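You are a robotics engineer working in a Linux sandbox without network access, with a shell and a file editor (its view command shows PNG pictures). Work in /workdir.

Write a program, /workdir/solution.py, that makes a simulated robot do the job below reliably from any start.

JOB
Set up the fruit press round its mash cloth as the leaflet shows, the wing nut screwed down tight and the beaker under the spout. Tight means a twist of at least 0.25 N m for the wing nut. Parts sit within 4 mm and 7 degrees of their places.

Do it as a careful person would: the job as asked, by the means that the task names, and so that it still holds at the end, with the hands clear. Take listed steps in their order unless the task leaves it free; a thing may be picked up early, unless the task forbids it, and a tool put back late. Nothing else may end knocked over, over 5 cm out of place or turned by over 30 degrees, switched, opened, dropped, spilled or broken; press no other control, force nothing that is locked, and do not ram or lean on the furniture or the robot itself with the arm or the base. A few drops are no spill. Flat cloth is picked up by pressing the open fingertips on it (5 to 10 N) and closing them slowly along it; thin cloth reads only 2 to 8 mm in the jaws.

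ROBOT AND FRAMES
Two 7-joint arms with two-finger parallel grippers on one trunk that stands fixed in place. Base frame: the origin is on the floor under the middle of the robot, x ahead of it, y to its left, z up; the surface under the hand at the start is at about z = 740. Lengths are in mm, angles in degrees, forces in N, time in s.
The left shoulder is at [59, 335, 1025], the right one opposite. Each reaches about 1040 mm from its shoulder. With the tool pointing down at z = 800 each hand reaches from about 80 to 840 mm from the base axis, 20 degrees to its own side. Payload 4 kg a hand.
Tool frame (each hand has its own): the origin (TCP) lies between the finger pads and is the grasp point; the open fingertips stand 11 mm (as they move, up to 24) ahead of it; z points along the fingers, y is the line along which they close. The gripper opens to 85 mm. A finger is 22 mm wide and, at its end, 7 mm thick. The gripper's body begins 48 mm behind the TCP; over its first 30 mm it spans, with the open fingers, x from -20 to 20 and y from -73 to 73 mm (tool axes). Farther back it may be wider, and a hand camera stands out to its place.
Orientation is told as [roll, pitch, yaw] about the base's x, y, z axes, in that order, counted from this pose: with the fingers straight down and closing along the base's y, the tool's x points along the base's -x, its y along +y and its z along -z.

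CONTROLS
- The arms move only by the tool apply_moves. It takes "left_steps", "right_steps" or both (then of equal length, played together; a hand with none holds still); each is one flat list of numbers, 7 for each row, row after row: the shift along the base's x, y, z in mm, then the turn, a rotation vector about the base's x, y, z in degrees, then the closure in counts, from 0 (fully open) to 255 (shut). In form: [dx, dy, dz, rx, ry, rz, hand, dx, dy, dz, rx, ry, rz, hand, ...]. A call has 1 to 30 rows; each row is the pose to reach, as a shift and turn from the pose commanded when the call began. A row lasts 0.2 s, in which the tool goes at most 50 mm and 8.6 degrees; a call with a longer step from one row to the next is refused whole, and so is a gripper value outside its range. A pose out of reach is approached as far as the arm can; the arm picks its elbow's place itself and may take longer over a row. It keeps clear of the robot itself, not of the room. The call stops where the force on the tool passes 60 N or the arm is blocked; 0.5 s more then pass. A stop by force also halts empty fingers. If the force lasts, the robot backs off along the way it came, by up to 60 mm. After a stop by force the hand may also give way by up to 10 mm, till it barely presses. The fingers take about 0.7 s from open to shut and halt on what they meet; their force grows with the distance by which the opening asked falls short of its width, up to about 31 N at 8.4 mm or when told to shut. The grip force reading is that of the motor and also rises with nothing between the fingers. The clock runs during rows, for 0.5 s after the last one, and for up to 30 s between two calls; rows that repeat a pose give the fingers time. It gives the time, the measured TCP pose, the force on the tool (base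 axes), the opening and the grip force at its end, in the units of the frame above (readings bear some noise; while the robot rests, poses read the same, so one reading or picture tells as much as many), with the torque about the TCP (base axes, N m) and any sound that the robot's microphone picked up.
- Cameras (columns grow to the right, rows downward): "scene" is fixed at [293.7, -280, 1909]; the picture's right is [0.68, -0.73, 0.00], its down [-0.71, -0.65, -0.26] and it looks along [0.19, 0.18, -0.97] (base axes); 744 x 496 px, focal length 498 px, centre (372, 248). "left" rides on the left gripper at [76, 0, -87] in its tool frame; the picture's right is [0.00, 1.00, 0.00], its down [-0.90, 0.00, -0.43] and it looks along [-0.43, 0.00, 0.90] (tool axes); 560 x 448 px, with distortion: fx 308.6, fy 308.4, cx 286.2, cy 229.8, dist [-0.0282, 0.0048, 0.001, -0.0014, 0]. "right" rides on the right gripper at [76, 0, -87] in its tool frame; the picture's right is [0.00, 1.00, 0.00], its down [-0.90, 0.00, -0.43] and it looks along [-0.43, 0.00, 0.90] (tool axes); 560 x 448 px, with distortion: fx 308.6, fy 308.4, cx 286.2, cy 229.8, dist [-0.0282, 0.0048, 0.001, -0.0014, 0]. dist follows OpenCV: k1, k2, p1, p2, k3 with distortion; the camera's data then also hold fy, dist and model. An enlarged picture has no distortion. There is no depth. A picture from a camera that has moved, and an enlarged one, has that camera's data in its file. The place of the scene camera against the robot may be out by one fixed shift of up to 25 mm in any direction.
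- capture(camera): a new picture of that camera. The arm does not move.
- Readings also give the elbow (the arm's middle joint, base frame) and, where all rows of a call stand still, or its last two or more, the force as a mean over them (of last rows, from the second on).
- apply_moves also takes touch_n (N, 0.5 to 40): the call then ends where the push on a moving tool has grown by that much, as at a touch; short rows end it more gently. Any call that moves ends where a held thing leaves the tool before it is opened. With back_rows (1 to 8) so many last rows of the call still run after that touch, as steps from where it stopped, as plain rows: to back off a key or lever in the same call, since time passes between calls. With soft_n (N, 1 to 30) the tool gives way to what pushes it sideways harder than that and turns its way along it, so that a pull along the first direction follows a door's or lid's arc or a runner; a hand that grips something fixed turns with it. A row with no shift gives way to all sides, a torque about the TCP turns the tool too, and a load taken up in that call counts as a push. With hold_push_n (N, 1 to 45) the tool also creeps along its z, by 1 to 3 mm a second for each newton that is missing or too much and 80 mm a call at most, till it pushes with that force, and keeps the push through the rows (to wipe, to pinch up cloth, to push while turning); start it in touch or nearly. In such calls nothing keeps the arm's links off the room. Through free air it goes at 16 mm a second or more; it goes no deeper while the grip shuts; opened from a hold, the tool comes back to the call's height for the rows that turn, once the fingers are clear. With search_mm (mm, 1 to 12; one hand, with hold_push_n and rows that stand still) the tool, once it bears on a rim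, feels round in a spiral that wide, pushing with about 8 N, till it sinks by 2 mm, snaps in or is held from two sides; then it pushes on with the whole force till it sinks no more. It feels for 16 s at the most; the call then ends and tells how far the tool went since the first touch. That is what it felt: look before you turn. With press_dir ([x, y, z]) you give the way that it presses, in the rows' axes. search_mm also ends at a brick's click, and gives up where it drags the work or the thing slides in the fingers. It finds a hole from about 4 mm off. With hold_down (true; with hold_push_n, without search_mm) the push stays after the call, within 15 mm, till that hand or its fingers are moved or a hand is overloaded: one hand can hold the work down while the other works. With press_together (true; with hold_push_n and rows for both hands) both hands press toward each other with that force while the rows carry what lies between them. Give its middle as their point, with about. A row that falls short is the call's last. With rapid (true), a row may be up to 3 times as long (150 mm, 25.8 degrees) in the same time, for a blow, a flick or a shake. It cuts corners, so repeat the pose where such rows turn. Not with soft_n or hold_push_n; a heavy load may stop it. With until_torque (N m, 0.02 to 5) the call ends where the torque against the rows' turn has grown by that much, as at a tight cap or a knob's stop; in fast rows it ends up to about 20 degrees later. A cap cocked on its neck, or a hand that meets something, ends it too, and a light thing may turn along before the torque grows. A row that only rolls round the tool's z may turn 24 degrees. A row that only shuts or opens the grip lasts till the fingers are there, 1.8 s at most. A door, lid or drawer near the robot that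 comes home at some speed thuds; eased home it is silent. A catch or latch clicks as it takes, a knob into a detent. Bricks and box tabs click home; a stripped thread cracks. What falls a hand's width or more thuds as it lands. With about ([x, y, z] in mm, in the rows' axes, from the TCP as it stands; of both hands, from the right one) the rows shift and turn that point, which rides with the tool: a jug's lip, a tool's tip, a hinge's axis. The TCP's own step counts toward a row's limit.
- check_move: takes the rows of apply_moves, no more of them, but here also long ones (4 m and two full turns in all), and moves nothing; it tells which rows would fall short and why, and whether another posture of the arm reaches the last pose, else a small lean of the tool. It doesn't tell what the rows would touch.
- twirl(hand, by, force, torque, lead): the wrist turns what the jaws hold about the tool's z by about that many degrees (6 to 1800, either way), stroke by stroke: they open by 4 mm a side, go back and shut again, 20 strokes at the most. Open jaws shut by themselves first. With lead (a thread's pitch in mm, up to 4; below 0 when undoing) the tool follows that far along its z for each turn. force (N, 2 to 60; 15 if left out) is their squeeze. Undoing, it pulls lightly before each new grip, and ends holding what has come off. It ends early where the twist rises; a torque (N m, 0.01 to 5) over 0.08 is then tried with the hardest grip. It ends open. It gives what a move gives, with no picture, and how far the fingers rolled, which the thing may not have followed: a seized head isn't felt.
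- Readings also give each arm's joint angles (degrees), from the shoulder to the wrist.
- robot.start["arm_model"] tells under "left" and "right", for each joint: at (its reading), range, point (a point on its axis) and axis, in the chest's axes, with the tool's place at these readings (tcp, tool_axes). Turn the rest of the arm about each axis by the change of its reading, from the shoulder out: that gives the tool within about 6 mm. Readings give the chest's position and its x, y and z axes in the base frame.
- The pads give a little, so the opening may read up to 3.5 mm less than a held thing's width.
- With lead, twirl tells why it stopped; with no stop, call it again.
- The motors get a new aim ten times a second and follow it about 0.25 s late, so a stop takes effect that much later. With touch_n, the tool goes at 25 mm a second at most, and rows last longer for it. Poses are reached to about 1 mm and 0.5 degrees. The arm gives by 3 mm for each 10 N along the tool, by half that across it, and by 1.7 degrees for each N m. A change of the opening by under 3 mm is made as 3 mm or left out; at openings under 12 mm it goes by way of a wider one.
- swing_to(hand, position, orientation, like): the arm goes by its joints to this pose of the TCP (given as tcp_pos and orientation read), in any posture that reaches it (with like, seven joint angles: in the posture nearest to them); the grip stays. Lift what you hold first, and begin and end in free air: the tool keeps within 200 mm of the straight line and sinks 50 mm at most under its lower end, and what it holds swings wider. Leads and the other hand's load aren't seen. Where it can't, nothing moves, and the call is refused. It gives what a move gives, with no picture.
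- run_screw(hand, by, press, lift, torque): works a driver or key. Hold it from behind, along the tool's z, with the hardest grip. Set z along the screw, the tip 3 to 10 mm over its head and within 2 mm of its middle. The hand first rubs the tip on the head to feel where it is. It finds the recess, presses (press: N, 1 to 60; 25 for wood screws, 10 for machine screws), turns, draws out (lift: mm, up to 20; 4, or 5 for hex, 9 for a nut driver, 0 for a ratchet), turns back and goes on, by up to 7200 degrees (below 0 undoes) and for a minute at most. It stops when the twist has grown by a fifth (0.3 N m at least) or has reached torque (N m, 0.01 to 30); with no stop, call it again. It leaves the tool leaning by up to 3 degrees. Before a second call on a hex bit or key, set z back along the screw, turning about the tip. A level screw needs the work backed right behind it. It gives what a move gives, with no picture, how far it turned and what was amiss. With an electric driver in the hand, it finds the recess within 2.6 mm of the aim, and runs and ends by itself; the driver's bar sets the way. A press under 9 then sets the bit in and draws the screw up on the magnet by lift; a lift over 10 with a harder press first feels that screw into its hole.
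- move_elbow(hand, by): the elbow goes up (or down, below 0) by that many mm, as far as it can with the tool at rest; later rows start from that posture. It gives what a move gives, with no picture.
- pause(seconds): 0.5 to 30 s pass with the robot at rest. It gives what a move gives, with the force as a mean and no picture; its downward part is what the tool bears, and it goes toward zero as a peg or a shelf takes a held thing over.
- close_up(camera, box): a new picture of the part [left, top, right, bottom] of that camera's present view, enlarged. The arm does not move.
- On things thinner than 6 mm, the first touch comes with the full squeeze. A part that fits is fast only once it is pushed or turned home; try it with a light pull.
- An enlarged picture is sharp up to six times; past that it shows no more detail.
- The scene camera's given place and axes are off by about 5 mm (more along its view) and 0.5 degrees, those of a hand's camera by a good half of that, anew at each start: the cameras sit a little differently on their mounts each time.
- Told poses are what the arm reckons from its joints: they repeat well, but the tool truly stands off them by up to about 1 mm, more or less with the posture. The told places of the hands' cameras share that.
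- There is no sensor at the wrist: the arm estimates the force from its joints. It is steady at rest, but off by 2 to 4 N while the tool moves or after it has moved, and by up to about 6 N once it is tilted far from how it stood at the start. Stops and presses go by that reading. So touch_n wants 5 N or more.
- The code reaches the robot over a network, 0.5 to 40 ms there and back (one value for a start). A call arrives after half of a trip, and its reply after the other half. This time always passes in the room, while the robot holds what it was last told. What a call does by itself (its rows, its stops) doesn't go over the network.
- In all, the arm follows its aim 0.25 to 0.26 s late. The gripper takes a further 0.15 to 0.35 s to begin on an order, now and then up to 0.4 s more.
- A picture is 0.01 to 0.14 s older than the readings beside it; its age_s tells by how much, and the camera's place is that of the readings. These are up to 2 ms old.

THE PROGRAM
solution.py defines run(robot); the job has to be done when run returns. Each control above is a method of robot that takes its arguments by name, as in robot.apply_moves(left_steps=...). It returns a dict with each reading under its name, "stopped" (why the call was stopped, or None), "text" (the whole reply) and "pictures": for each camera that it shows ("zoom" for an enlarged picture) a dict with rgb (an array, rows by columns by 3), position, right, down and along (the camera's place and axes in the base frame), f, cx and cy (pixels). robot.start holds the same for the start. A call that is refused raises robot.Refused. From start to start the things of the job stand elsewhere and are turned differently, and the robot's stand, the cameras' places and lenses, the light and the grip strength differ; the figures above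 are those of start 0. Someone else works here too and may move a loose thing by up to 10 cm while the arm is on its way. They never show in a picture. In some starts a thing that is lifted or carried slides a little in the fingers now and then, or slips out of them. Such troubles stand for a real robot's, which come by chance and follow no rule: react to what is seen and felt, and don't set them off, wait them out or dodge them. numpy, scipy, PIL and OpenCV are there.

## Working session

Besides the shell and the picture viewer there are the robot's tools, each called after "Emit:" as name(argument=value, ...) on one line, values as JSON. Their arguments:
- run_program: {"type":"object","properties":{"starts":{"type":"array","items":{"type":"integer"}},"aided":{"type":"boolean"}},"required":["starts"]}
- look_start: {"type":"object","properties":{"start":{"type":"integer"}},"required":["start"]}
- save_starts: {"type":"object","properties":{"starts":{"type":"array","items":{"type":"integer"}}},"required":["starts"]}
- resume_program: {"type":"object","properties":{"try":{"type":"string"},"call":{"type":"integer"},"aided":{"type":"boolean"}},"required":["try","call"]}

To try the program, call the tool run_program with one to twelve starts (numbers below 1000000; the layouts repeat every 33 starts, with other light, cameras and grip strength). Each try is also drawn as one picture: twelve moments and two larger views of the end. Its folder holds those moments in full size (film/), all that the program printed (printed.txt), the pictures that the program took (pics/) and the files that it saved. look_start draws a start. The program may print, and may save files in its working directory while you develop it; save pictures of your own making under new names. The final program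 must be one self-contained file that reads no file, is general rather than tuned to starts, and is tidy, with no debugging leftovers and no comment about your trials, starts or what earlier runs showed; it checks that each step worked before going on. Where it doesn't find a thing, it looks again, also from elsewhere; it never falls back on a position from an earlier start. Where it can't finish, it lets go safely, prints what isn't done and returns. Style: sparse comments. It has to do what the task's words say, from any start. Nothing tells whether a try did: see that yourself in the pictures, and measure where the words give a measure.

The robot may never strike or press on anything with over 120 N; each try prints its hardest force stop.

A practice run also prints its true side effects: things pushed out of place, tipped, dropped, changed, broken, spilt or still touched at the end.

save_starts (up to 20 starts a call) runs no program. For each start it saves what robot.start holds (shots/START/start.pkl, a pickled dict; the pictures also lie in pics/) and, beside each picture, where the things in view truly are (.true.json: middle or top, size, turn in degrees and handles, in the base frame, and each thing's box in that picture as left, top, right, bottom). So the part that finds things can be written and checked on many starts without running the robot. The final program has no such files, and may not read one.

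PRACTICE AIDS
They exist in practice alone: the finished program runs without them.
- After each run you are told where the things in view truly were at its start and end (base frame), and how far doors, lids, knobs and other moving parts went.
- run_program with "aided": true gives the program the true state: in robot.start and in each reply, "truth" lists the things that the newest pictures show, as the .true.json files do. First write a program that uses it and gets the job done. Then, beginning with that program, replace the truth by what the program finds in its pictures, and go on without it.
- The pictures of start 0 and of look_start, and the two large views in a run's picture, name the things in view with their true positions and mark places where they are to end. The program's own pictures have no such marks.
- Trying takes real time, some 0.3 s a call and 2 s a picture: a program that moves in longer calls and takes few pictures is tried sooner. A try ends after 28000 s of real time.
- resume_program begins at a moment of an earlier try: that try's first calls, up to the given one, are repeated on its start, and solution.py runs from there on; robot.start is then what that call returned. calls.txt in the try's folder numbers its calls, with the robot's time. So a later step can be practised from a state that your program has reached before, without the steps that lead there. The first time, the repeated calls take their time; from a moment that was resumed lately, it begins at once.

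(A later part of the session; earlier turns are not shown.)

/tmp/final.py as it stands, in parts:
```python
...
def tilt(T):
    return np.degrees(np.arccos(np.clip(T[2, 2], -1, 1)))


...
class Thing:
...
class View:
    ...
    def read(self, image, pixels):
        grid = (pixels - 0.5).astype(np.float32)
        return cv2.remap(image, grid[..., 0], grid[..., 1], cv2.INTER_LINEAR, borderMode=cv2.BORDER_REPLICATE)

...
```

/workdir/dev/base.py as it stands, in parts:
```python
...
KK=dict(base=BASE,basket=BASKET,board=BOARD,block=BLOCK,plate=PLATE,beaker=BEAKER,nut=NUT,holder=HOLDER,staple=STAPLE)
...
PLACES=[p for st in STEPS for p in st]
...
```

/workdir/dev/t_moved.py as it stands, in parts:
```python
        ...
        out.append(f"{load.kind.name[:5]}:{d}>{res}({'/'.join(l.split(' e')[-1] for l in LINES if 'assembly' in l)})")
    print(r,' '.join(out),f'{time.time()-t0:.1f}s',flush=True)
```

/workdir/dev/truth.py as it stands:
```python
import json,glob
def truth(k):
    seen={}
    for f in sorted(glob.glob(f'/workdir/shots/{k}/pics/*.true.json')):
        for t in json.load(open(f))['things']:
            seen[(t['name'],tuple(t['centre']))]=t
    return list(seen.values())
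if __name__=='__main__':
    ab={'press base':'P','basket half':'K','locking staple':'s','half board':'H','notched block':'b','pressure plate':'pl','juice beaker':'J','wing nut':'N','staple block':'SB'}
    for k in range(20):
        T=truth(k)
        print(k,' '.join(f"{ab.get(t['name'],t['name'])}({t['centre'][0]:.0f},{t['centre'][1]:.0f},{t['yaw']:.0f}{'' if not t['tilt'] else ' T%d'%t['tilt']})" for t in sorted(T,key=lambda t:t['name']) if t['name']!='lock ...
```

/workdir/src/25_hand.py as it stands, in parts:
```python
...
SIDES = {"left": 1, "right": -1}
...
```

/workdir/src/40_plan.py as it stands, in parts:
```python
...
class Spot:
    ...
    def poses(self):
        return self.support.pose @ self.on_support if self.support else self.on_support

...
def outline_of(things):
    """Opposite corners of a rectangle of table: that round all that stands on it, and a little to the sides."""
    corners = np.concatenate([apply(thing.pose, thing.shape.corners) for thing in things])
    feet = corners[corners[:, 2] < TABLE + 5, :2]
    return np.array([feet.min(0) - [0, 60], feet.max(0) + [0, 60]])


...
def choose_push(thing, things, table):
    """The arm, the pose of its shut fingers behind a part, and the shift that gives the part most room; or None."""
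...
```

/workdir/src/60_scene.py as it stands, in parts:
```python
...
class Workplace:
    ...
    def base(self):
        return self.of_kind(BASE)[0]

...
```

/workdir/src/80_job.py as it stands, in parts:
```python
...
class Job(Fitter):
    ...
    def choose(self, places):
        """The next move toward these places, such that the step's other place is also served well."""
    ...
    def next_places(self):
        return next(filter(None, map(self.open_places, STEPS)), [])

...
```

```bash
cd /workdir; cat src/70_handle.py src/75_nut.py
```

```text
# ---------------------------------------------------------------- taking parts and putting them down

NEARBY = np.array([3.0, 3.0, 0.3, 0.1, 0.1, 3.0])
GRIPPED = np.array([0.7, 0.6, 0.5, 0.8, 1.0, 0.8])
STILL = np.array([0.12, 0.12, 0.12, 0.2, 0.2, 0.2])
SAGGED = np.array([0.4, 0.4, 5.0, 0.8, 2.0, 0.8])
SLID = np.array([2.0, 1.0, 3.0, 2.0, 5.0, 2.0])


class Handler(Workplace):
    def pictures(self, arm, thing):
        """The hand's view, and an enlarged one as well if the thing is small."""
        views = [arm.look()]
        if thing.kind is STAPLE:
            pose = views[0].tool @ arm.hold if thing is arm.load else thing.pose
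            views.append(arm.look(apply(pose, (0, 0, -12)), 32))
        return views

    def confirm(self, arm, thing):
        """Fits a thing that is about to be taken to a fresh view; raises if it is not there."""
        views, screens = self.pictures(arm, thing), screens_of(self.things, thing)
        before = thing.pose
        fit = settle(views, thing, screens, NEARBY, 2.5)
        if fit < 0.5:
            found = Thing(thing.kind, before)
            sweep_table(views[:1], found, screens, 12, 12)
            fit, thing.pose = max((fit, thing.pose), (settle(views, found, screens, NEARBY, 2.5) - 0.08, found.pose),
                                  key=lambda option: option[0])
        colours, shown = self.colours_of(views, thing)
        note(f"confirm {thing.kind.name} {difference(before, thing.pose)} e{fit:.2f} c{colours:.2f} n{shown:.2f}")  # dev
        sketch(views, [thing], "confirm")  # dev
        if fit < 0.36 or shown > 0.3 and colours < (0.05 if thing.kind in (NUT, STAPLE) else 0.5):
            self.things.remove(thing)
            raise Setback(f"the {thing.kind.name} is not where it was")
        return views[0]

    def lift(self, arm, spot):
        """Lifts the load straight up, or back along the spot's way in if something stands over it."""
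        start, others = arm.aim, [thing for thing in self.things if thing is not arm.load]
        way = np.array([(0, 0, 25), (0, 0, LIFT)])
        balls = hand_balls(arm.gap, arm.load.shape, arm.hold)
        if spot.place and clearance(arm.side, [raised(start, z) for z in (25, 35, LIFT)], balls, others).min() < -1:
            way = spot.way_in[::-1]
        if any(arm.glide(shift(*offset) @ start, 5, touch=12) for offset in way[:-1]) \
                or arm.glide(shift(*way[-1]) @ start, 10):
            name = arm.load.kind.name
            if arm.holding:
                arm.glide(start, 5, touch=12)
                self.let_go(arm, 4)
            raise Setback(f"the {name} did not come up")
        arm.take_bearing()

    def take(self, move):
        arm, grip, thing = self.arms[move.side], move.grip, move.thing
        on_thing = inverse(thing.pose) @ move.source @ grip.pose
        others = [other for other in self.things if other is not thing]
        _, opening, way = approach(arm.side, thing.pose @ on_thing, grip.width, thing, others)
        arm.ask_gap(opening)
        self.travel(arm, shift(*LIFT * way) @ thing.pose @ on_thing)
        view = self.confirm(arm, thing)
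        aim = thing.pose @ on_thing @ inverse(view.tool) @ arm.pose
        met = arm.glide(shift(*32 * way) @ aim, 8) or arm.glide(aim, 5, touch=8)
        if not met:
            arm.set_gap(grip.width - 5 if thing.kind is BEAKER else 0)
        note(f"  gripped {met} gap {arm.gap} of {grip.width} force {arm.force} off {difference(aim, arm.pose)}")  # dev
        if met or abs(arm.gap - grip.width) > 3.4:
            thing.bad_grips.append(grip.pose)
            arm.set_gap(opening)
            arm.glide(shift(*LIFT * way) @ aim, 8)
            raise Setback(f"the fingers did not get hold of the {thing.kind.name}")
        thing.pose, thing.place = thing.pose @ on_thing @ inverse(grip.pose), None
        arm.load, arm.grip, arm.hold = thing, grip, inverse(grip.pose)
        _, arm.hold = self.fit_hold(arm, self.pictures(arm, thing), arm.hold, GRIPPED, 2.5)
        note(f"  grasp {difference(np.eye(4), arm.hold @ arm.grip.pose)} e{_:.2f}")  # dev
        self.lift(arm, move.spot)
        self.check_hold(arm, self.pictures(arm, thing))

    def fit_hold(self, arm, views, hold, spread, reach):
        """How well the load fits the views when it may differ so much from this hold, and the hold found."""
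        thing, tool = arm.load, views[0].tool
        hanging = tool @ shift(z=fingertip(arm.gap) - 6) @ turn(y=np.degrees(np.arctan2(-tool[2, 0], -tool[2, 2])))
        thing.pose = tool @ hold
        motion, fit = refine(views, [thing], spread, screens_of(self.things, thing), hanging, reach)
        return fit, inverse(tool) @ motion @ thing.pose

    def check_hold(self, arm, views):
        """Measures anew how the load sits in the fingers, in which it may have slid down or swung."""
        thing, tool = arm.load, views[0].tool
        pads = tool @ shift(z=fingertip(arm.gap) - 6)
        down = unit(tool[2, 1] * tool[:3, 1] - UP)
        swung = [shift(*5 * down) @ nudge(pads, [0, 0, 0, 0, angle, 0]) @ tool @ arm.hold
                 for angle in range(-25, 26, 5)]
        slid = sweep(views, thing.shape, swung, np.array([down, 0.4 * np.cross(down, tool[:3, 1])]), 10, 1.25,
                     screens_of(self.things, thing))
        guesses = (arm.hold, STILL, 0.6), (arm.hold, SAGGED, 3.0), (inverse(tool) @ slid, SLID, 2.0)
        options = [self.fit_hold(arm, views, *guess) for guess in guesses]
        fit, arm.hold = options[np.argmax([fit - doubt for (fit, _), doubt in zip(options, (0, 0.1, 0.2))])]
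        thing.pose = tool @ arm.hold
        note(f"  hold {difference(np.eye(4), arm.hold @ arm.grip.pose)} e{'/'.join(f'{o[0]:.2f}' for o in options)} gap {arm.gap} f {arm.force}")  # dev
        if fit < 0.2 or not arm.holding:
            raise Setback(f"the {thing.kind.name} is not in the fingers as it was")

    def between_lugs(self, views, goal):
        """A staple's goal, moved to the middle between the two holes as these views show them."""
        lugs = [Thing(LUG, self.base.pose @ turn(z=90 - 90 * np.sign((inverse(self.base.pose) @ goal)[1, 3]))
                      @ shift(*LUG_HOLE * [k, 1], TRAY_FLOOR + LUG_TOP)) for k in (1, -1)]
        before = np.array([lug.pose[:3, 3] for lug in lugs])
        for lug in lugs:
            settle(views, lug, screens_of(self.of_kind(STAPLE)), ON_TABLE * [0.2, 0.2, 1, 1, 1, 0.1], 1.5)
        after = np.array([lug.pose[:3, 3] for lug in lugs])
        note("  lugs", apply(inverse(self.base.pose), after).ravel())  # dev
        a, b = before[1] - before[0], after[1] - after[0]
        return moved(goal, np.r_[(after - before).mean(0), np.degrees(np.cross(unit(a), unit(b))) * 0.5 * UP])

    def sight(self, arm, spot, index):
        """The aim that would bring the load to this pose of the spot, as the hand's camera now sees the two."""
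        views = self.pictures(arm, arm.load)
        self.check_hold(arm, views)
        if spot.place:
            self.check_assembly(views)
        elif spot.support:
            settle(views, spot.support, screens_of(self.things, spot.support))
        goal = spot.poses[index]
        if spot.place and spot.place.kind is STAPLE:
            goal = self.between_lugs(views, goal)
        sketch(views, self.assembly + [arm.load], "sight")  # dev
        return goal @ inverse(arm.load.pose) @ arm.pose

    def line_up(self, arm, spot, index):
        """Brings the load over its seat; gives the aim at which it would sit there."""
        for attempt in range(3):
            arm.take_bearing()
            seat = self.sight(arm, spot, index)
            error = difference(arm.aim @ arm.hold, shift(*spot.way_in[-1]) @ seat @ arm.hold)
            note(f"  line up {error} lag {difference(arm.aim, arm.pose)}")  # dev
            if np.abs(error).max() > 12:
                raise Setback(f"the {arm.load.kind.name} has shifted in the fingers")
            if np.abs(error).max() < 1.5 or attempt == 2:
                return seat
            arm.glide(shift(*spot.way_in[-1]) @ seat, 3)

    def lower(self, arm, spot, seat):
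        """Lowers the load till it bears; tells how far above the seat that was."""
        top = arm.aim[2, 3] - seat[2, 3]
        heights = [top] + [z for z in (*range(46, 12, -4), 12, 10, 8, 6, 4, 2, 0.5, -1, -1) if z < top - 1]
        arm.feel([shift(*spot.at_height(z)) @ seat for z in heights], 8)
        note(f"  lowered: left {arm.pose[2, 3] - seat[2, 3]:.1f} force {arm.force} lag {difference(arm.aim, arm.pose)}")  # dev
        if not arm.holding:
            raise Setback(f"the {arm.load.kind.name} slipped out")
        return arm.pose[2, 3] - seat[2, 3]

    def goal_cost(self, arm, spot):
        """The cost of putting the load down at this spot as it is held now, and the best pose's index."""
        others = [thing for thing in self.things if thing is not arm.load]
        best = best_goal(arm.side, arm.load.kind, Grip(inverse(arm.hold), arm.grip.width, 0), spot, others)
        if best[1] is None and np.abs(difference(np.eye(4), arm.hold @ arm.grip.pose)).max() < 4:
            return best_goal(arm.side, arm.load.kind, arm.grip, spot, others)
        return best

    def goal_index(self, arm, spot):
        index = self.goal_cost(arm, spot)[1]
        if index is None:
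            raise Setback(f"the {arm.load.kind.name} cannot be put there as it is held")
        return index

    def come_near(self, arm, entry):
        """Stops over this pose of the load, above the spindle if it can, to see that the press is still there."""
        lowest = apply(entry, arm.load.shape.corners)[:, 2].min()
        balls = hand_balls(arm.gap, arm.load.shape, arm.hold)
        others = [thing for thing in self.things if thing is not arm.load]
        for rise in np.arange(min(TABLE + SPINDLE_TOP + 10 - lowest, 130), 30, -20):
            stop = raised(entry, rise) @ inverse(arm.hold)
            if strain(arm.side, stop) < 0.95 and clearance(arm.side, [stop], balls, others)[0] > 10:
                self.travel(arm, stop)
                views = self.pictures(arm, arm.load)
                self.check_hold(arm, views)
                try:
                    return self.check_assembly(views)
                except Setback:
                    return self.check_assembly(self.base_views([arm]))

    def put(self, arm, spot):
        thing, index = arm.load, self.goal_index(arm, spot)
        if spot.place:
            planned = spot.poses[index] @ inverse(arm.hold)
            self.come_near(arm, shift(*spot.way_in[0]) @ spot.poses[index])
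            if np.abs(difference(planned, spot.poses[index] @ inverse(arm.hold))).max() > 4:
                index = self.goal_index(arm, spot)
        self.travel(arm, shift(*spot.way_in[0]) @ spot.poses[index] @ inverse(arm.hold))
        seat = self.sight(arm, spot, index)
        if np.abs(difference(arm.aim, shift(*spot.way_in[0]) @ seat)).max() > 6:
            raise Setback(f"the {thing.kind.name} has shifted in the fingers")
        try:
            self.seat(arm, spot, index, seat)
        except Setback:
            for offset in spot.way_in[::-1]:
                if arm.holding and offset[2] > arm.aim[2, 3] - seat[2, 3]:
                    arm.glide(shift(*offset) @ seat, 5, touch=12)
            raise
        thing.pose = spot.poses[index]
        if thing.kind is NUT:
            thing.pose = thing.pose @ turn(z=heading(arm.pose @ arm.hold) - heading(thing.pose))
        self.let_go(arm, spot.slack)
        if spot.support and spot.support.kind is HOLDER:
            thing.pose = raised(thing.pose, -SLOT_DROP)

    def seat(self, arm, spot, index, seat):
        for offset in spot.way_in[1:]:
            if arm.glide(shift(*offset) @ seat, 5, touch=10):
                raise Setback(f"the {arm.load.kind.name} met something on its way in")
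        allowance = np.inf if not spot.support else 2.5 if arm.load.kind is BLOCK else 9.0
        for miss in ((0, 0), (1, 0), (-1, 0), (0, 1), (0, -1)):
            seat = self.line_up(arm, spot, index)
            mark("lower")  # dev
            if self.lower(arm, spot, nudge(self.base.pose, [*miss, 0, 0, 0, 0]) @ seat) < allowance:
                if not spot.place or arm.load.kind is not NUT or self.start_thread(arm):
                    return
            arm.glide(shift(*spot.way_in[-1]) @ seat, 5, touch=12)
        raise Misfit(f"the {arm.load.kind.name} does not go into its place")

    def start_thread(self, arm):
        """Presses the nut on while turning it a little; tells whether a light pull then finds it fast."""
        start = arm.pose
        axis = shift(*(start @ arm.hold)[:3, 3])
        arm.play([nudge(axis, [0, 0, -depth, 0, 0, -angle]) @ start
                  for depth, angle in ((2, 0), (4, 0), (4, 0), (4, 5), (4, 10), (4, 15), (4, 20))])
        pressed = arm.pose
        arm.glide(raised(arm.aim, pressed[2, 3] - arm.aim[2, 3] + 3.5), 3)
        fast = arm.pose[2, 3] - pressed[2, 3] < 1.8
        note(f"  thread: pressed {pressed[2, 3] - start[2, 3]:.1f} z {(pressed @ arm.hold)[2, 3] - TABLE:.1f} rose {arm.pose[2, 3] - pressed[2, 3]:.1f} force {arm.force}")  # dev
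        arm.glide(raised(arm.aim, -3.5), 3)
        return fast

    def let_go(self, arm, slack):
        arm.set_gap(arm.grip.width + 2 * slack)
        arm.load = None
        way = way_out(arm.side, arm.pose, arm.gap, self.things)[1]
        note(f"  let go: gap {arm.gap} force {arm.force} way {way}")  # dev
        start = arm.aim
        if arm.play([shift(*(share * way)) @ start for share in (0.04, 0.1, 0.18, 0.3, 0.45, 0.65, 0.85, 1, 1)]):
            raise Setback("the hand was caught on its way out")
        arm.take_bearing()

    def carry_out(self, move):
        """Takes a part and puts it down; a part that is still held after a setback is tried again."""
        arm = self.arms[move.side]
        self.focus = arm, move.thing.pose[:3, 3]
        self.take(move)
        for attempt in range(3):
            try:
                return self.put(arm, move.spot)
            except Setback as setback:
                if not arm.holding or attempt == 2 or isinstance(setback, Misfit):
                    move.thing.bad_grips.append(move.grip.pose)
                    raise
                note("SETBACK, trying again:", setback)  # dev

    def push_out(self, thing):
        """Pushes a part that cannot be gripped toward more room, with the shut fingertips."""
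        push = choose_push(thing, self.things, self.table)
        if push:
            side, pose, stroke = push
            arm = self.arms[side]
            self.focus = arm, thing.middle + stroke
            arm.ask_gap(0)
            self.travel(arm, raised(pose, LIFT))
            self.things.remove(thing)
            if not arm.glide(pose, 5, touch=8):
                note(f"PUSH {thing.kind.name} by {stroke} lean {180 - tilt(pose):.0f} f {arm.force}")  # dev
                arm.glide(shift(*stroke) @ pose, 5, touch=10)
                note(f"  pushed to {difference(pose, arm.pose)} f {arm.force}")  # dev
                arm.glide(shift(*-8 * unit(stroke)) @ arm.aim, 4)
            arm.glide(raised(arm.aim, LIFT), 8, touch=12)

    def set_down(self, arm):
        """Puts the load back on the table, by touch alone if need be."""
        thing = arm.load
        with contextlib.suppress(Setback):
            self.check_hold(arm, self.pictures(arm, thing))
            spots = joined(self.stands(thing)) + joined(self.beds(thing))
            for spot in [spot for spot in spots if self.goal_cost(arm, spot)[1] is not None][:1]:
                self.put(arm, spot)
        if arm.holding:
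            for place in free_places(thing, self.things, self.table, 8):
                over = from_course(arm.side, np.r_[place, TABLE + 150, arm.course[3:]])[0]
                over[:2, 3] += place - apply(over @ arm.hold, thing.shape.middle)[:2]
                if strain(arm.side, np.array([over, raised(over, -130)]), True).max() < 1:
                    with contextlib.suppress(Setback):
                        self.travel(arm, over)
                        break
            arm.glide(raised(arm.aim, TABLE + 15 - arm.aim[2, 3]), 5, touch=8)
            self.focus = arm, arm.pose[:3, 3]
            thing.pose = arm.pose @ arm.hold
            self.let_go(arm, 8)
        self.back_off(arm)

    def back_off(self, arm):
        """Lifts the hand clear after a setback and takes note of a load that is gone."""
        self.rig.call("pause", seconds=1.0)
        arm.aim = arm.pose
        if arm.load and not arm.holding:
            self.things.remove(arm.load)
            self.focus, arm.load = (arm, arm.pose[:3, 3]), None
        others = [thing for thing in self.things if thing is not arm.load]
        if clearance(arm.side, [arm.pose], hand_balls(arm.gap, arm.load and arm.load.shape, arm.hold), others)[0] < 4:
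            way = 40 * UP if arm.load else way_out(arm.side, arm.pose, arm.gap, others)[1]
            arm.glide(shift(*way) @ arm.aim, 5, touch=15)


# ---------------------------------------------------------------- screwing the nut down

SPANNER_GAP = 48.0
LAST_ROLL = 105.0
TIGHT = 0.7  # N m, with room for the error of the reading
ON_SPINDLE = np.array([0.4, 0.4, 5.0, 0.3, 0.3, 8.0])


class Spanner:
    """The half-open fingers astride the nut's hub: rolled about the tool's axis, they push on both wings."""

    def __init__(self, side, axis, lean):
        self.side, self.lean = side, lean
        self.lift = 40 + 0.6 * lean
        self.level = tool_pose(axis + (NUT_SEAT + 12) * UP, bearing(side, axis) + 180, lean)
        self.level = self.level @ shift(z=6 - fingertip(SPANNER_GAP))
        worst = strain(side, np.array([self.pose(0), self.pose(0, True)])).max()
        self.cost = (lean / 20) ** 2 + 2 * worst ** 2 + 10 * max(worst - 0.9, 0)

    def pose(self, roll, lifted=False):
        return raised(self.level @ turn(z=roll), self.lift * lifted)

    def rolls(self, start, end, step, lifted=False):
        return [self.pose(roll, lifted) for roll in np.linspace(start, end, int(abs(end - start) / step) + 2)]

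    def meets_wings(self, nut):
        """The roll, early in the wrist's range, at which the fingers come to the wings."""
        return wrap(heading(self.level) - heading(nut.pose) + 57 + 10, 180) - 10


class Fitter(Handler):
    def locate_nut(self, arm, nut):
        """Fits the nut's turn and height on the spindle to a fresh view; tells the height."""
        views = [arm.look()]
        self.check_assembly(views, nut)
        screens, foot = screens_of(self.things, nut), self.base.pose
        poses = [foot @ shift(z=NUT_SEAT + z) @ turn(z=yaw) for z in (0, 4, 8, 12) for yaw in range(0, 180, 5)]
        nut.pose = sweep(views, nut.shape, poses, np.eye(3)[:2], 0, 1.5, screens)
        fit = settle(views, nut, screens, ON_SPINDLE, 2.0)
        sketch(views, self.assembly + [nut], "nut")  # dev
        note(f"  nut at {(inverse(foot) @ nut.pose)[:3, 3]} yaw {heading(nut.pose):.0f} e{fit:.2f}")  # dev
        if fit < 0.3:
            raise Setback("the wing nut is not on the spindle")
        return nut.pose[2, 3] - TABLE

    def choose_spanner(self):
        return min((Spanner(side, self.base.pose[:3, 3], lean) for side in self.arms for lean in range(0, 29, 2)),
                   key=lambda spanner: spanner.cost + 0.2 * self.arms[spanner.side].parked)

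    def stroke(self, arm, spanner, start, stride, twists):
        """One stroke from above the nut and back; tells whether the nut is tight, and the roll reached."""
        if arm.glide(spanner.pose(start), 5, touch=8):
            arm.glide(spanner.pose(start, True), 8)
            raise Setback("the fingers landed on the wing nut")
        roll, wary, twist = start, 0, 0.0
        while roll < LAST_ROLL - 3 and twist < TIGHT:
            goal = roll + 5 if wary else min(roll + stride, LAST_ROLL)
            rolls = spanner.rolls(roll, goal, 8 + stride / 18)
            stopped = arm.play(rolls[-1:]) if wary else arm.play(rolls, until_torque=0.5)
            if stopped and "torque grew" not in stopped:
                raise Setback(f"the hand was stopped at the wing nut: {stopped}")
            roll = (roll + goal) / 2 + heading(inverse(spanner.pose((roll + goal) / 2)) @ arm.aim)
            twists.append(arm.reading("wrist_torque")[2])
            twist = twists[-1] - np.median(twists)
            wary = 6 if stopped or twist > 0.3 else max(wary - 1, 0)
            if wary:  # dev
                note(f"   roll {roll:.0f} {(stopped or '')[:18]} twist {twist:.2f} F {arm.force} gap {arm.gap} lag {difference(arm.aim, arm.pose)}")  # dev
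        note(f"  stroke {start:.0f}..{roll:.0f} {np.array(twists[-9:])} {self.rig.readings['clock']}")  # dev
        tight = twist >= TIGHT
        back = spanner.rolls(roll, roll - (45 if tight else 25), 7)
        if arm.play(back + [raised(back[-1], spanner.lift * share) for share in (0.2, 0.6, 1, 1)]):
            raise Setback("the hand was caught at the wing nut")
        return tight, roll

    def screw_down(self, nut):
        """Turns the nut until it is tight, or no longer comes down; tells whether it is tight."""
        spanner = self.choose_spanner()
        arm = self.arms[spanner.side]
        self.focus = arm, nut.pose[:3, 3]
        note(f"=== screw {arm.name} lean {spanner.lean} cost {spanner.cost:.2f}")  # dev
        arm.ask_gap(SPANNER_GAP)
        self.travel(arm, spanner.pose(spanner.meets_wings(nut) - 35, True))
        height, twists = self.locate_nut(arm, nut), [0.0]
        spanner = Spanner(arm.side, self.base.pose[:3, 3], spanner.lean)
        start = spanner.meets_wings(nut) - 35
        arm.glide(spanner.pose(start, True), 8)
        for count in range(24):
            near_seat = height - count % 4 < NUT_SEAT + 3.5
            tight, roll = self.stroke(arm, spanner, start, 24 if near_seat else 220, twists)
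            if tight or count % 4 == 3:
                before, height = height, self.locate_nut(arm, nut)
                if tight or height > before - 1.5:
                    return tight and height < NUT_SEAT + 4
            start = roll - 215
            if arm.play(spanner.rolls(roll - 25, start, 22, True)):
                raise Setback("the hand was stopped over the wing nut")
        return False
```

```bash
cd /workdir; cat src/80_job.py; cat /tmp/p1.txt
```

```text
# ---------------------------------------------------------------- the job

MOST_TRIES = 45
MOST_IN_A_ROW = 6
MOST_SECONDS = 8000


class Job(Fitter):
    def __init__(self, robot):
        super().__init__(robot)
        self.tight = False

    def open_places(self, step):
        return [place for place in step if not any(thing.place is place for thing in self.things)]

    def choose(self, places):
        """The next move toward these places, such that the step's other place is also served well."""
        kind = places[0].kind
        parts = [thing for thing in self.of_kind(kind) if not thing.place]
        if not parts:
            raise Setback(f"no {places[0].name} is in sight")
        for thing in filter(self.on_press, parts):
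            parts, places = [thing], [self.nearest_place(thing, places)]
        sides = {side: 0.2 * arm.parked for side, arm in self.arms.items()}
        for thing in parts:
            move = thing.toppled and kind is not STAPLE and self.stand_up(thing, sides)
            if move:
                return move
        spots = {place: place.spots(self.base) for place in places}
        moves = {(thing, place): choose_way(thing, spots[place], self.things, sides)
                 for thing in parts for place in places}
        costs = {pair: move.cost if move else 9.0 for pair, move in moves.items()}
        pairs = min((list(zip(chosen, order)) for chosen in itertools.permutations(parts, min(len(parts), len(places)))
                     for order in itertools.permutations(places)), key=lambda pairs: sum(costs[pair] for pair in pairs))
        thing, place = min(pairs, key=costs.get)
        move = self.better_way(thing, spots[place], sides, moves[thing, place])
        if move is None:
            self.push_out(thing)
            raise Setback(f"the {place.name} could not be taken to its place from where it lay")
        return move

    def stand_up(self, thing, sides):
        """The next move toward setting a toppled part upright, or None."""
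        handy, stands = joined(self.stands(thing)), joined(self.stands(thing, 16))
        return (choose_way(thing, handy + stands, self.things, sides)
                or choose_detour(thing, self.table_spots(thing, thing.pose, 5), stands, self.things, sides)
                or choose_detour(thing, self.beds(thing), stands, self.things, sides))

    def bring_out(self, thing, sides):
        """A move that takes a part, lying as it does, to some open place where it may be easier to grip; or None."""
        spots = self.table_spots(thing, thing.pose, 4)
        moves = (choose_move(thing, spots[k], self.things, sides) for k in self.rng.permutation(len(spots)))
        return next(filter(None, moves), None)

    def make_room(self, thing, spots, sides, bound):
        """The move of a placed part on to these spots, if this one can then have its place more easily."""
        for placed in self.of_kind(thing.kind):
            if placed.place:
                others = [other for other in self.things if other is not placed]
                second = choose_way(thing, placed.place.spots(self.base), others, sides, bound)
                return second and choose_way(placed, spots, self.things, sides, bound + 1 - second.cost)
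        return None

    def better_way(self, thing, spots, sides, move):
        """The move itself, or, if it is a hard one or there is none, the first of an easier way."""
        bound = move.cost - 1.5 if move else np.inf
        if bound < 2:
            return move
        if thing.kind is STAPLE and not thing.toppled:
            move = self.make_room(thing, spots, sides, bound) or move
        if thing.kind is not STAPLE or not any(alike(STAPLE, slot, thing.pose) for slot in self.slots()):
            move = choose_detour(thing, self.stands(thing), spots, self.things, sides, bound) or move
        if move is None and thing.kind is STAPLE:
            move = choose_detour(thing, self.beds(thing), spots, self.things, sides)
        if move is None and thing.toppled:
            move = self.stand_up(thing, sides) or self.bring_out(thing, sides)
        return move

    def nearest_place(self, thing, places):
        return min(places, key=lambda place: sum(misfit(place, inverse(self.base.pose) @ thing.pose)))

    def serve(self, places):
        """Moves one part and sees how it sits."""
        move = self.choose(places)
        arm, thing, place = self.arms[move.side], move.thing, move.spot.place
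        note(f"=== {place.name if place else 'detour ' + thing.kind.name} {arm.name} cost {move.cost:.1f} width {move.grip.width} lean {180 - tilt(move.source @ move.grip.pose):.0f} clock {self.rig.readings['clock']}")  # dev
        self.carry_out(move)
        if place:
            views = self.pictures(arm, thing)
            self.check_assembly(views)
            if not self.inspect(views, thing, place):
                raise Setback(f"the {place.name} does not seem to sit right")
            thing.place = place

    def review_press(self, arm):
        """Looks at the press from several sides and settles which of the latest parts are in their places."""
        views = self.base_views([arm]) or self.base_views([self.arms[-arm.side]])
        self.check_assembly(views)
        begun = [step for step in STEPS if len(self.open_places(step)) < len(step)]
        for thing in self.things:
            if begun and thing.place in begun[-1] and not self.inspect(views, thing, thing.place):
                thing.place = None
        for thing in self.things:
            places = [place for place in self.next_places() if place.kind is thing.kind]
            if places and not thing.place and self.on_press(thing):
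                place = self.nearest_place(thing, places)
                thing.place = place if self.inspect(views, thing, place) else None
        return views

    def next_places(self):
        return next(filter(None, map(self.open_places, STEPS)), [])

    def recover(self, thoroughly):
        """Empties the hands and brings the map up to date."""
        for arm in self.arms.values():
            if not arm.parked:
                self.back_off(arm)
            if arm.load:
                self.set_down(arm)
        arm, near = self.focus
        self.look_again(arm, near, self.review_press(arm), thoroughly)

    def advance(self):
        """Does the next thing that is due; tells whether there was any."""
        nuts = [thing for thing in self.of_kind(NUT) if thing.place]
        mark("step")  # dev
        if nuts and not self.tight:
            self.tight = self.screw_down(nuts[0])
            if not self.tight:
                if nuts[0].pose[2, 3] > TABLE + NUT_SEAT + 9.5:
                    nuts[0].place = None
                    self.serve(self.next_places())
                raise Setback("the wing nut has not come down tight")
        elif self.next_places():
            self.serve(self.next_places())
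        else:
            return False
        return True

    def work(self):
        self.focus = self.rig.arms[0], self.base.pose[:3, 3]
        in_a_row = 0
        for _ in range(MOST_TRIES):
            try:
                if in_a_row:
                    mark("recover")  # dev
                    self.recover(in_a_row > 1)
                if not self.advance():
                    return
                in_a_row = 0
            except Setback as setback:
                print(f"Setback: {setback}")
                note(f"SETBACK {setback}")  # dev
                in_a_row += 1
                if in_a_row == MOST_IN_A_ROW or self.rig.readings["clock"] > MOST_SECONDS:
                    return

    def finish(self):
        """Lets go of anything still held, takes the hands away and tells what is not done."""
        for arm in self.arms.values():
            try:
                if not arm.parked:
                    self.back_off(arm)
                if arm.load:
                    self.set_down(arm)
                self.park(arm)
            except Setback as setback:
                print(f"Setback: {setback}")
        undone = [place.name for step in STEPS for place in self.open_places(step)]
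        undone += [] if self.tight else ["tightening the wing nut"]
        print("Not done: " + ", ".join(undone) if undone else "The fruit press is set up.")


def run(robot):
    job = Job(robot)
    try:
        job.survey()
        job.work()
    except Setback as setback:
        print(f"Setback: {setback}")
    finally:
        job.finish()
```

```bash
cd /workdir; cat dev/t_survey.py; cat dev/t_lying.py; cat dev/mk.sh; ps aux | grep t_lying | head
```

```text
# replays the survey on logged views
exec(open('/workdir/dev/base.py').read())
class Fake:
    start={f'{s}_{k}':v for s in SIDES for k,v in (('tcp_pos',[400,0,1000]),('orientation',[0,0,0]))}
LINES=[]; note=lambda *a: LINES.append(' '.join(map(str,a)))
for r in sys.argv[1:]:
    d=rundir(r); k=int(d.split('start')[1]); job=Job(Fake()); cams={a.name:a.camera for a in job.rig.arms}; cams['scene']=Camera()
    V=[v for v in load_views(d,cams) if v.name!='scene'][:14]; LINES.clear(); t0=time.time()
    for v in V[:8]: v.learn_cast()
    job.table_views=lambda variant=0: [] if variant else V[:8]
    job.base_views=lambda arms: V[8:]
    try: job.survey()
    except Exception as e: print('EXC',repr(e))
    T=[(KK[n],P) for n,P in tposes(k)] if k<20 else []
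    miss=[K.name for K in (LEAFLET,STAPLE,*LOOSE) if job.missing(K)]
    bad=[(t.kind.name,t.pose[:2,3].round()) for t in job.things if any(K is t.kind for K,P in T) and not any(K is t.kind and np.linalg.norm(P[:2,3]-t.pose[:2,3])<4 for K,P in T)]
    nut=sorted((tuple(map(float,re.search(r'e(\S+) c(\S+) n(\S+)',l).groups())) for l in LINES if l.startswith('  wing nut')),key=lambda a:-a[0]*a[1]*min(a[2]/.5,1))
    err=[(job.base.pose-P)[:2,3] for K,P in T if K is BASE]; bf=[round(float(settle([v],Thing(BASE,job.base.pose),screens_of(job.things,job.base),np.full(6,.01),.4)),2) for v in V[8:]]
    print(r,'missing',miss,'bad',bad,'base',err,bf,f'{time.time()-t0:.0f}s',flush=True)
exec(open('/workdir/dev/base.py').read())
class Fake:
    start={f'{s}_{k}':v for s in SIDES for k,v in (('tcp_pos',[400,0,1000]),('orientation',[0,0,0]))}
RESTS=dict(up=np.eye(4),side=ON_EDGE,back=turn(y=90),face=turn(y=-91.4),over=turn(x=180),roll=turn(y=14)@ON_EDGE,tips=turn(x=131),lying=turn(x=89))
rng=np.random.default_rng(int(sys.argv[1]))
for name,ri in [a.split(':') for a in sys.argv[2:]]:
  K=KK[name]
  for rep in range(3):
    k=int(rng.integers(33))
    job=Job(Fake()); job.push_out=lambda t:None; job.things=[Thing(KK[n],T) for n,T in tposes(k)]; out=[]; t0=time.time()
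    if not job.of_kind(HOLDER):
        a,b=job.of_kind(STAPLE); job.things.append(Thing(HOLDER,shift(*(a.pose[:2,3]+b.pose[:2,3])/2,TABLE)@turn(z=heading(a.pose))))
    job.table=outline_of(job.things); job.table[0,0]=min(job.table[0,0],385); job.table[1,0]=max(job.table[1,0],880)
    while job.next_places()[0].kind is not K or len(job.next_places())>1:
        P=job.next_places()[0]; c=[t for t in job.of_kind(P.kind) if not t.place]
        if not c: c=[Thing(P.kind,np.eye(4))]; job.things+=c
        c[0].place=P; c[0].pose=job.base.pose@P.pose
    c=[t for t in job.of_kind(K) if not t.place]
    if not c: continue
    t=c[0]; p0=t.pose[:2,3].copy(); board=ri.endswith('B')
    for _ in range(2000):
        if board: t.pose=job.base.pose@shift(rng.uniform(-105,105),rng.uniform(-155,100),14.2)@turn(z=rng.uniform(0,360))@K.shape.resting(RESTS[ri[:-1]])
        else: t.pose=shift(*(p0+rng.normal(0,60,2)),TABLE)@turn(z=rng.uniform(0,360))@K.shape.resting(RESTS[ri])
        if board and np.linalg.norm((t.middle-job.base.pose[:3,3])[:2])<100: continue
        if (board or not job.on_press(t)) and all(o.shape.distance(apply(inverse(o.pose)@t.pose,t.shape.points)).min()>(1,-.2)[board] for o in job.things if o is not t): break
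    at=(apply(inverse(job.base.pose),t.middle) if board else t.middle)[:2].round(); P=job.next_places()
    pickle.dump([(x.kind.name,x.pose,PLACES.index(x.place) if x.place else None) for x in job.things],open(f'/tmp/last_{sys.argv[1]}.pkl','wb'))
    while not t.place and len(out)<5:
        try: m=job.choose(job.next_places())
        except Setback as e: out.append('NONE'); break
        u=m.thing; j=best_goal(m.side,u.kind,m.grip,m.spot,[x for x in job.things if x is not u])[1]
        l0=180-tilt(m.source@m.grip.pose)
        u.pose=m.spot.poses[j]; u.place=m.spot.place; T=u.pose@m.grip.pose
        if m.spot.support and not u.place: u.pose=raised(u.pose,-4)
        out.append(f"{'*' if u is not t else ''}{'PLACE' if u.place else 'bed' if u.toppled else 'stand'}:{'L' if m.side>0 else 'R'}{m.cost:.1f}/{l0:.0f}>{180-tilt(T):.0f}w{m.grip.width}")
    if "NONE" in out: pickle.dump([(x.kind.name,x.pose,PLACES.index(x.place) if x.place else None) for x in job.things],open(f"/tmp/none_{name}_{ri}_{k}.pkl","wb"))
    print(name,ri,k,at,' '.join(out),f'{time.time()-t0:.0f}s',flush=True)
#!/bin/bash
# usage: mk.sh experiment.py  -> solution.py
cd /workdir; cat src/*.py dev/rec.py "$@" > solution.py
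agent     5719  0.0  0.0   7696   388 ?        S    11:04   0:00 timeout 3000 python dev/t_lying.py 11 block:sideB block:sideB block:sideB block:side block:side block:back block:upB nut:side nut:sideB nut:tips staple:side staple:sideB staple:side plate:upB beaker:lying basket:back basket:face board:upB
agent     6278  0.0  0.0   4320  2640 ?        S    11:36   0:00 grep t_lying
```

```bash
cd /workdir; kill 5721; cp /tmp/last_11.pkl /tmp/slow1.pkl; cat dev/base.py; cat > dev/t_slow.py <<'EOF'
exec(open('/workdir/dev/base.py').read())
import cProfile, pstats, signal
class Fake:
    start={f'{s}_{k}':v for s in SIDES for k,v in (('tcp_pos',[400,0,1000]),('orientation',[0,0,0]))}
job=Job(Fake()); job.push_out=lambda t:print('push',choose_push(t,job.things,job.table) is not None); job.things=[]
for n,T,p in pickle.load(open(sys.argv[1],'rb')):
    t=Thing(KK[n],T); t.place=None if p is None else PLACES[p]; job.things.append(t)
job.table=outline_of(job.things); job.table[0,0]=min(job.table[0,0],385); job.table[1,0]=max(job.table[1,0],880)
cm=choose_move
def choose_move(thing,spot,things,sides,bound=np.inf):
    t0=time.time(); m=cm(thing,spot,things,sides,bound)
    if time.time()-t0>float(os.environ.get('SLOW',1)): print(f'  choose_move {len(spot.poses)} poses tilt {tilt(spot.poses[0]):.0f} bound {bound:.1f} ->',m and round(m.cost,1),f'{time.time()-t0:.1f}s',flush=True)
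    return m
def stop(*a): raise KeyboardInterrupt
signal.signal(signal.SIGALRM,stop); signal.alarm(int(sys.argv[2]))
pr=cProfile.Profile(); pr.enable(); t0=time.time()
try:
    m=job.choose(job.next_places()); print('move',m.cost,m.side,m.grip.width)
except (KeyboardInterrupt,Setback) as e: print(repr(e))
pr.disable(); print('total',time.time()-t0); pstats.Stats(pr).sort_stats('cumtime').print_stats(18)
EOF
timeout 400 python dev/t_slow.py /tmp/slow1.pkl 200 2>&1 | cut -c1-170 | tail -60
```

```text
import sys,pickle,json,glob,time
for f in sorted(glob.glob('/workdir/src/*.py')): exec(compile(open(f).read(),f,'exec'))
np.set_printoptions(suppress=True,linewidth=200,precision=2)
sys.path.insert(0,'/workdir/dev')
from truth import truth
NAMES={'press base':('base',(0,27.5)),'basket half':('basket',(-32.5,0)),'half board':('board',(-27.5,0)),'notched block':('block',(0,0)),'pressure plate':('plate',(0,0)),'juice beaker':('beaker',(0,0)),'wing nut':('nut',(0,0)),'staple block':('holder',(0,0)),'locking staple':('staple',(0,0))}
def tpose(t):
    n,o=NAMES[t['name']]
    return n,shift(*t['centre'][:2],t['foot_top_z'][0]+(22 if n=='staple' else 0))@turn(z=t['yaw'])@shift(*o)
def tposes(k): return [tpose(t) for t in truth(k) if t['name'] in NAMES]
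def save(ims,out,cols=2):
    ims=[np.dstack([i]*3) if i.ndim==2 else i for i in ims]
    w=max(i.shape[1] for i in ims);h=max(i.shape[0] for i in ims)
    rows=(len(ims)+cols-1)//cols
    W=np.zeros((h*rows,w*cols,3),np.uint8)
    for j,i in enumerate(ims): W[(j//cols)*h:(j//cols)*h+i.shape[0],(j%cols)*w:(j%cols)*w+i.shape[1]]=i
    cv2.imwrite(out,W[...,::-1])
def overlay(v,items,col=(0,255,255),s=1,im=None):
    if im is None: im=cv2.resize(v.rgb,None,fx=s,fy=s,interpolation=cv2.INTER_CUBIC)
    for sh,T in items:
        idx=v.visible(sh,T)
        for q in v.project(apply(T,sh.points[idx]))*s-0.5:
            cv2.circle(im,(int(q[0]*16),int(q[1]*16)),10,col,-1,cv2.LINE_AA,4)
    return im
def toolof(st,c):
    T=shift(*st[c+'_tcp_pos']); T[:3,:3]=Rotation.from_euler('xyz',st[c+'_orientation'],degrees=True).as_matrix()@DOWNWARD; return T
def start_views(k):
    st=pickle.load(open(f'/workdir/shots/{k}/start.pkl','rb')); V=[]
    for c in ('left','right'):
        v=View(st['pictures'][c],Camera()); v.tool=toolof(st,c); v.screens=[(gripper_shape(85),v.tool,3.)]; v.learn_cast(); V.append(v)
    return V

KK=dict(base=BASE,basket=BASKET,board=BOARD,block=BLOCK,plate=PLATE,beaker=BEAKER,nut=NUT,holder=HOLDER,staple=STAPLE)

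def load_log(d):
    out=[]
    with open(d+'/log.pkl','rb') as f:
        while f.peek(1): out.append(pickle.load(f))
    out=out[0] if isinstance(out[0],list) else out
    for name,kw,r,t in out:
        for v in (r.get('pictures') or {}).values() if isinstance(r,dict) else ():
            if isinstance(v['rgb'],str): v['rgb']=Lazy(d+'/'+v['rgb'])
    return out
class Lazy:
    def __init__(s,f): s.f=f
    def __array__(s,*a,**k): return cv2.imread(s.f)
def load_views(run,cams=None):
    L=load_log(run); V=[]; st=L[0][2]; cams=cams or {c:Camera() for c in('left','right','scene')}
    for n,kw,r,t in L[1:]:
        if isinstance(r,tuple): continue
        if 'clock' in r: st=r
        if n in('capture','close_up'):
            c=kw['camera']; v=View(list(r['pictures'].values())[0],cams[c]); v.kind=n; v.name=c
            if c!='scene':
                v.tool=toolof(st,c); v.gap=st[c+'_finger_gap']; v.screens=[(gripper_shape(round(v.gap)),v.tool,3.)]
            V.append(v)
    return V

KINDS={k.name:k for k in (BASE,LEAFLET,BASKET,HOLDER,BOARD,BLOCK,PLATE,BEAKER,NUT,STAPLE,UNSEEN)}
PLACES=[p for st in STEPS for p in st]
def rundir(r): return sorted(glob.glob(f"/workdir/runs/{r}") or glob.glob(f"/workdir/runs/{r}*"))[0]
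class Run:
    def __init__(s,r):
        s.dir=rundir(r); s.log=load_log(s.dir); s.marks=pickle.load(open(s.dir+'/marks.pkl','rb'))
        src=open(s.dir+'/solution.py').read(); s.first=int(src.split('FIRST_CALL=')[1].split()[0]) if '\nFIRST_CALL=' in src else 0
    def state(s,n):
        m=max([k for k in s.marks if k<=n] or [min(s.marks)]); st=pickle.loads(s.marks[m][1]); things=[]
        for name,T,p in st['things']:
            t=Thing(KINDS[name],T); t.place=None if p is None else PLACES[p]; things.append(t)
        cams={}
        for a,d in st['arms'].items():
            cams[a]=Camera(); cams[a].__dict__.update(d['camera'])
        return things,cams,st['arms']
    def reading(s,n):
        for name,kw,r,t in s.log[:n-s.first+1][::-1]:
            if not isinstance(r,tuple) and 'left_tcp_pos' in r: return r
    def view(s,n,cams=None):
        name,kw,r,t=s.log[n-s.first]; c=kw['camera']; cams=cams or s.state(n)[1]
        v=View(list(r['pictures'].values())[0],cams[c],name=='close_up'); st=s.reading(n); v.name=c; v.kind=name; v.n=n
        v.tool=v.told@cams[c].tool; v.tcp=toolof(st,c); v.gap=st[c+'_finger_gap']; v.screens=[(gripper_shape(round(v.gap)),v.tool,1.5)]
        return v
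    def pics(s): return [i+s.first for i,l in enumerate(s.log) if l[0] in('capture','close_up')]
def draw(v,things,s=2,box=None):
    im=cv2.resize(v.rgb,None,fx=s,fy=s,interpolation=cv2.INTER_CUBIC)
    for k,t in enumerate(things):
        idx=v.visible(t.shape,t.pose,screens_of(things,t))
        for q in v.project(apply(t.pose,t.shape.points[idx]))*s-0.5:
            cv2.circle(im,(int(q[0]*16),int(q[1]*16)),14,(255,255,0) if k==len(things)-1 else (0,255,255),-1,cv2.LINE_AA,4)
    if box is not None: im=im[int(box[1]*s):int(box[3]*s),int(box[0]*s):int(box[2]*s)]
    return im
Traceback (most recent call last):
  File "/workdir/dev/t_slow.py", line 7, in <module>
    t=Thing(KK[n],T); t.place=None if p is None else PLACES[p]; job.things.append(t)
            ~~^^^
KeyError: 'press base'
```

```bash
cd /workdir; sed -i 's/t=Thing(KK\[n\],T)/t=Thing(KINDS[n],T)/' dev/t_slow.py; timeout 400 python dev/t_slow.py /tmp/slow1.pkl 200 2>&1 | cut -c1-170 | tail -60
```

```text
Traceback (most recent call last):
  File "/workdir/dev/t_slow.py", line 18, in <module>
    m=job.choose(job.next_places()); print('move',m.cost,m.side,m.grip.width)
  File "/workdir/src/80_job.py", line 26, in choose
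    move = thing.toppled and kind is not STAPLE and self.stand_up(thing, sides)
                                                    ~~~~~~~~~~~~~^^^^^^^^^^^^^^
  File "/workdir/src/80_job.py", line 45, in stand_up
    return (choose_way(thing, handy + stands, self.things, sides)
            ~~~~~~~~~~^^^^^^^^^^^^^^^^^^^^^^^^^^^^^^^^^^^^^^^^^^^
  File "/workdir/src/40_plan.py", line 305, in choose_way
    best = choose_move(thing, spot, things, sides, min(bound, best.cost - 0.6 if best else np.inf)) or best
           ~~~~~~~~~~~^^^^^^^^^^^^^^^^^^^^^^^^^^^^^^^^^^^^^^^^^^^^^^^^^^^^^^^^^^^^^^^^^^^^^^^^^^^^^
  File "/workdir/dev/t_slow.py", line 12, in choose_move
    if time.time()-t0>float(os.environ.get('SLOW',1)): print(f'  choose_move {len(spot.poses)} poses tilt {tilt(spot.poses[0]):.0f} bound {bound:.1f} ->',m and round(m.co
                            ^^
NameError: name 'os' is not defined. Did you forget to import 'os'?
```

```bash
cd /workdir; sed -i 's/^import cProfile, pstats, signal/import cProfile, pstats, signal, os/' dev/t_slow.py; timeout 400 python dev/t_slow.py /tmp/slow1.pkl 200 2>&1 | cut -c1-170 | tail -60
```

```text
  choose_move 4 poses tilt 90 bound inf -> None 8.8s
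  choose_move 4 poses tilt 90 bound inf -> None 6.7s
  choose_move 4 poses tilt 90 bound inf -> None 6.0s
  choose_move 4 poses tilt 90 bound inf -> None 8.7s
  choose_move 4 poses tilt 90 bound inf -> None 8.2s
  choose_move 4 poses tilt 90 bound inf -> None 7.6s
  choose_move 4 poses tilt 90 bound inf -> None 8.8s
  choose_move 4 poses tilt 90 bound inf -> None 4.8s
  choose_move 4 poses tilt 90 bound inf -> None 4.1s
  choose_move 4 poses tilt 90 bound inf -> None 5.4s
  choose_move 4 poses tilt 90 bound inf -> None 4.2s
  choose_move 4 poses tilt 90 bound inf -> None 4.8s
  choose_move 4 poses tilt 90 bound inf -> None 4.7s
  choose_move 4 poses tilt 90 bound inf -> None 3.4s
  choose_move 4 poses tilt 90 bound inf -> None 4.0s
  choose_move 4 poses tilt 90 bound inf -> None 5.5s
  choose_move 4 poses tilt 90 bound inf -> None 4.2s
  choose_move 4 poses tilt 90 bound inf -> None 4.8s
  choose_move 4 poses tilt 90 bound inf -> None 4.9s
  choose_move 4 poses tilt 90 bound inf -> None 1.9s
  choose_move 4 poses tilt 90 bound inf -> None 2.6s
  choose_move 4 poses tilt 90 bound inf -> None 3.4s
  choose_move 4 poses tilt 90 bound inf -> None 1.7s
  choose_move 4 poses tilt 90 bound inf -> None 2.0s
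  choose_move 4 poses tilt 90 bound inf -> None 3.3s
  choose_move 4 poses tilt 90 bound inf -> None 1.9s
  choose_move 4 poses tilt 90 bound inf -> None 2.5s
  choose_move 4 poses tilt 90 bound inf -> None 3.4s
  choose_move 4 poses tilt 90 bound inf -> None 1.7s
  choose_move 4 poses tilt 90 bound inf -> None 2.1s
  choose_move 4 poses tilt 90 bound inf -> None 3.4s
  choose_move 4 poses tilt 90 bound inf -> None 1.1s
KeyboardInterrupt()
total 200.00032663345337
         122682853 function calls (122682844 primitive calls) in 200.000 seconds

   Ordered by: cumulative time
   List reduced from 252 to 18 due to restriction <18>

   ncalls  tottime  percall  cumtime  percall filename:lineno(function)
        1    0.000    0.000  200.000  200.000 /workdir/src/80_job.py:16(choose)
        1    0.000    0.000  199.999  199.999 /workdir/src/80_job.py:42(stand_up)
       40    0.008    0.000  199.973    4.999 /workdir/dev/t_slow.py:10(choose_move)
       40    0.266    0.007  199.961    4.999 /workdir/src/40_plan.py:267(choose_move)
    30543    0.200    0.000  183.992    0.006 /workdir/src/40_plan.py:252(best_goal)
        1    0.000    0.000  179.666  179.666 /workdir/src/40_plan.py:382(choose_detour)
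    40336    0.432    0.000  175.616    0.004 /workdir/src/40_plan.py:309(cheapest)
   124861   55.891    0.000  153.659    0.001 /workdir/src/40_plan.py:76(clearance)
    21065    0.075    0.000  128.101    0.006 /workdir/src/40_plan.py:257(<lambda>)
    21065    0.781    0.000  128.020    0.006 /workdir/src/40_plan.py:241(put_cost)
    12784    2.171    0.000   89.204    0.007 /workdir/src/40_plan.py:230(way_out)
   268026   12.071    0.000   49.055    0.000 /workdir/src/25_hand.py:61(posture)
   143165    3.705    0.000   32.897    0.000 /workdir/src/25_hand.py:79(strain)
    30543    0.273    0.000   32.134    0.001 /workdir/src/40_plan.py:255(<lambda>)
  5623784   24.007    0.000   24.007    0.000 {method 'reduce' of 'numpy.ufunc' objects}
    30703    1.337    0.000   23.411    0.001 /workdir/src/40_plan.py:199(awkwardness)
        1    0.000    0.000   20.307   20.307 /workdir/src/40_plan.py:301(choose_way)
```

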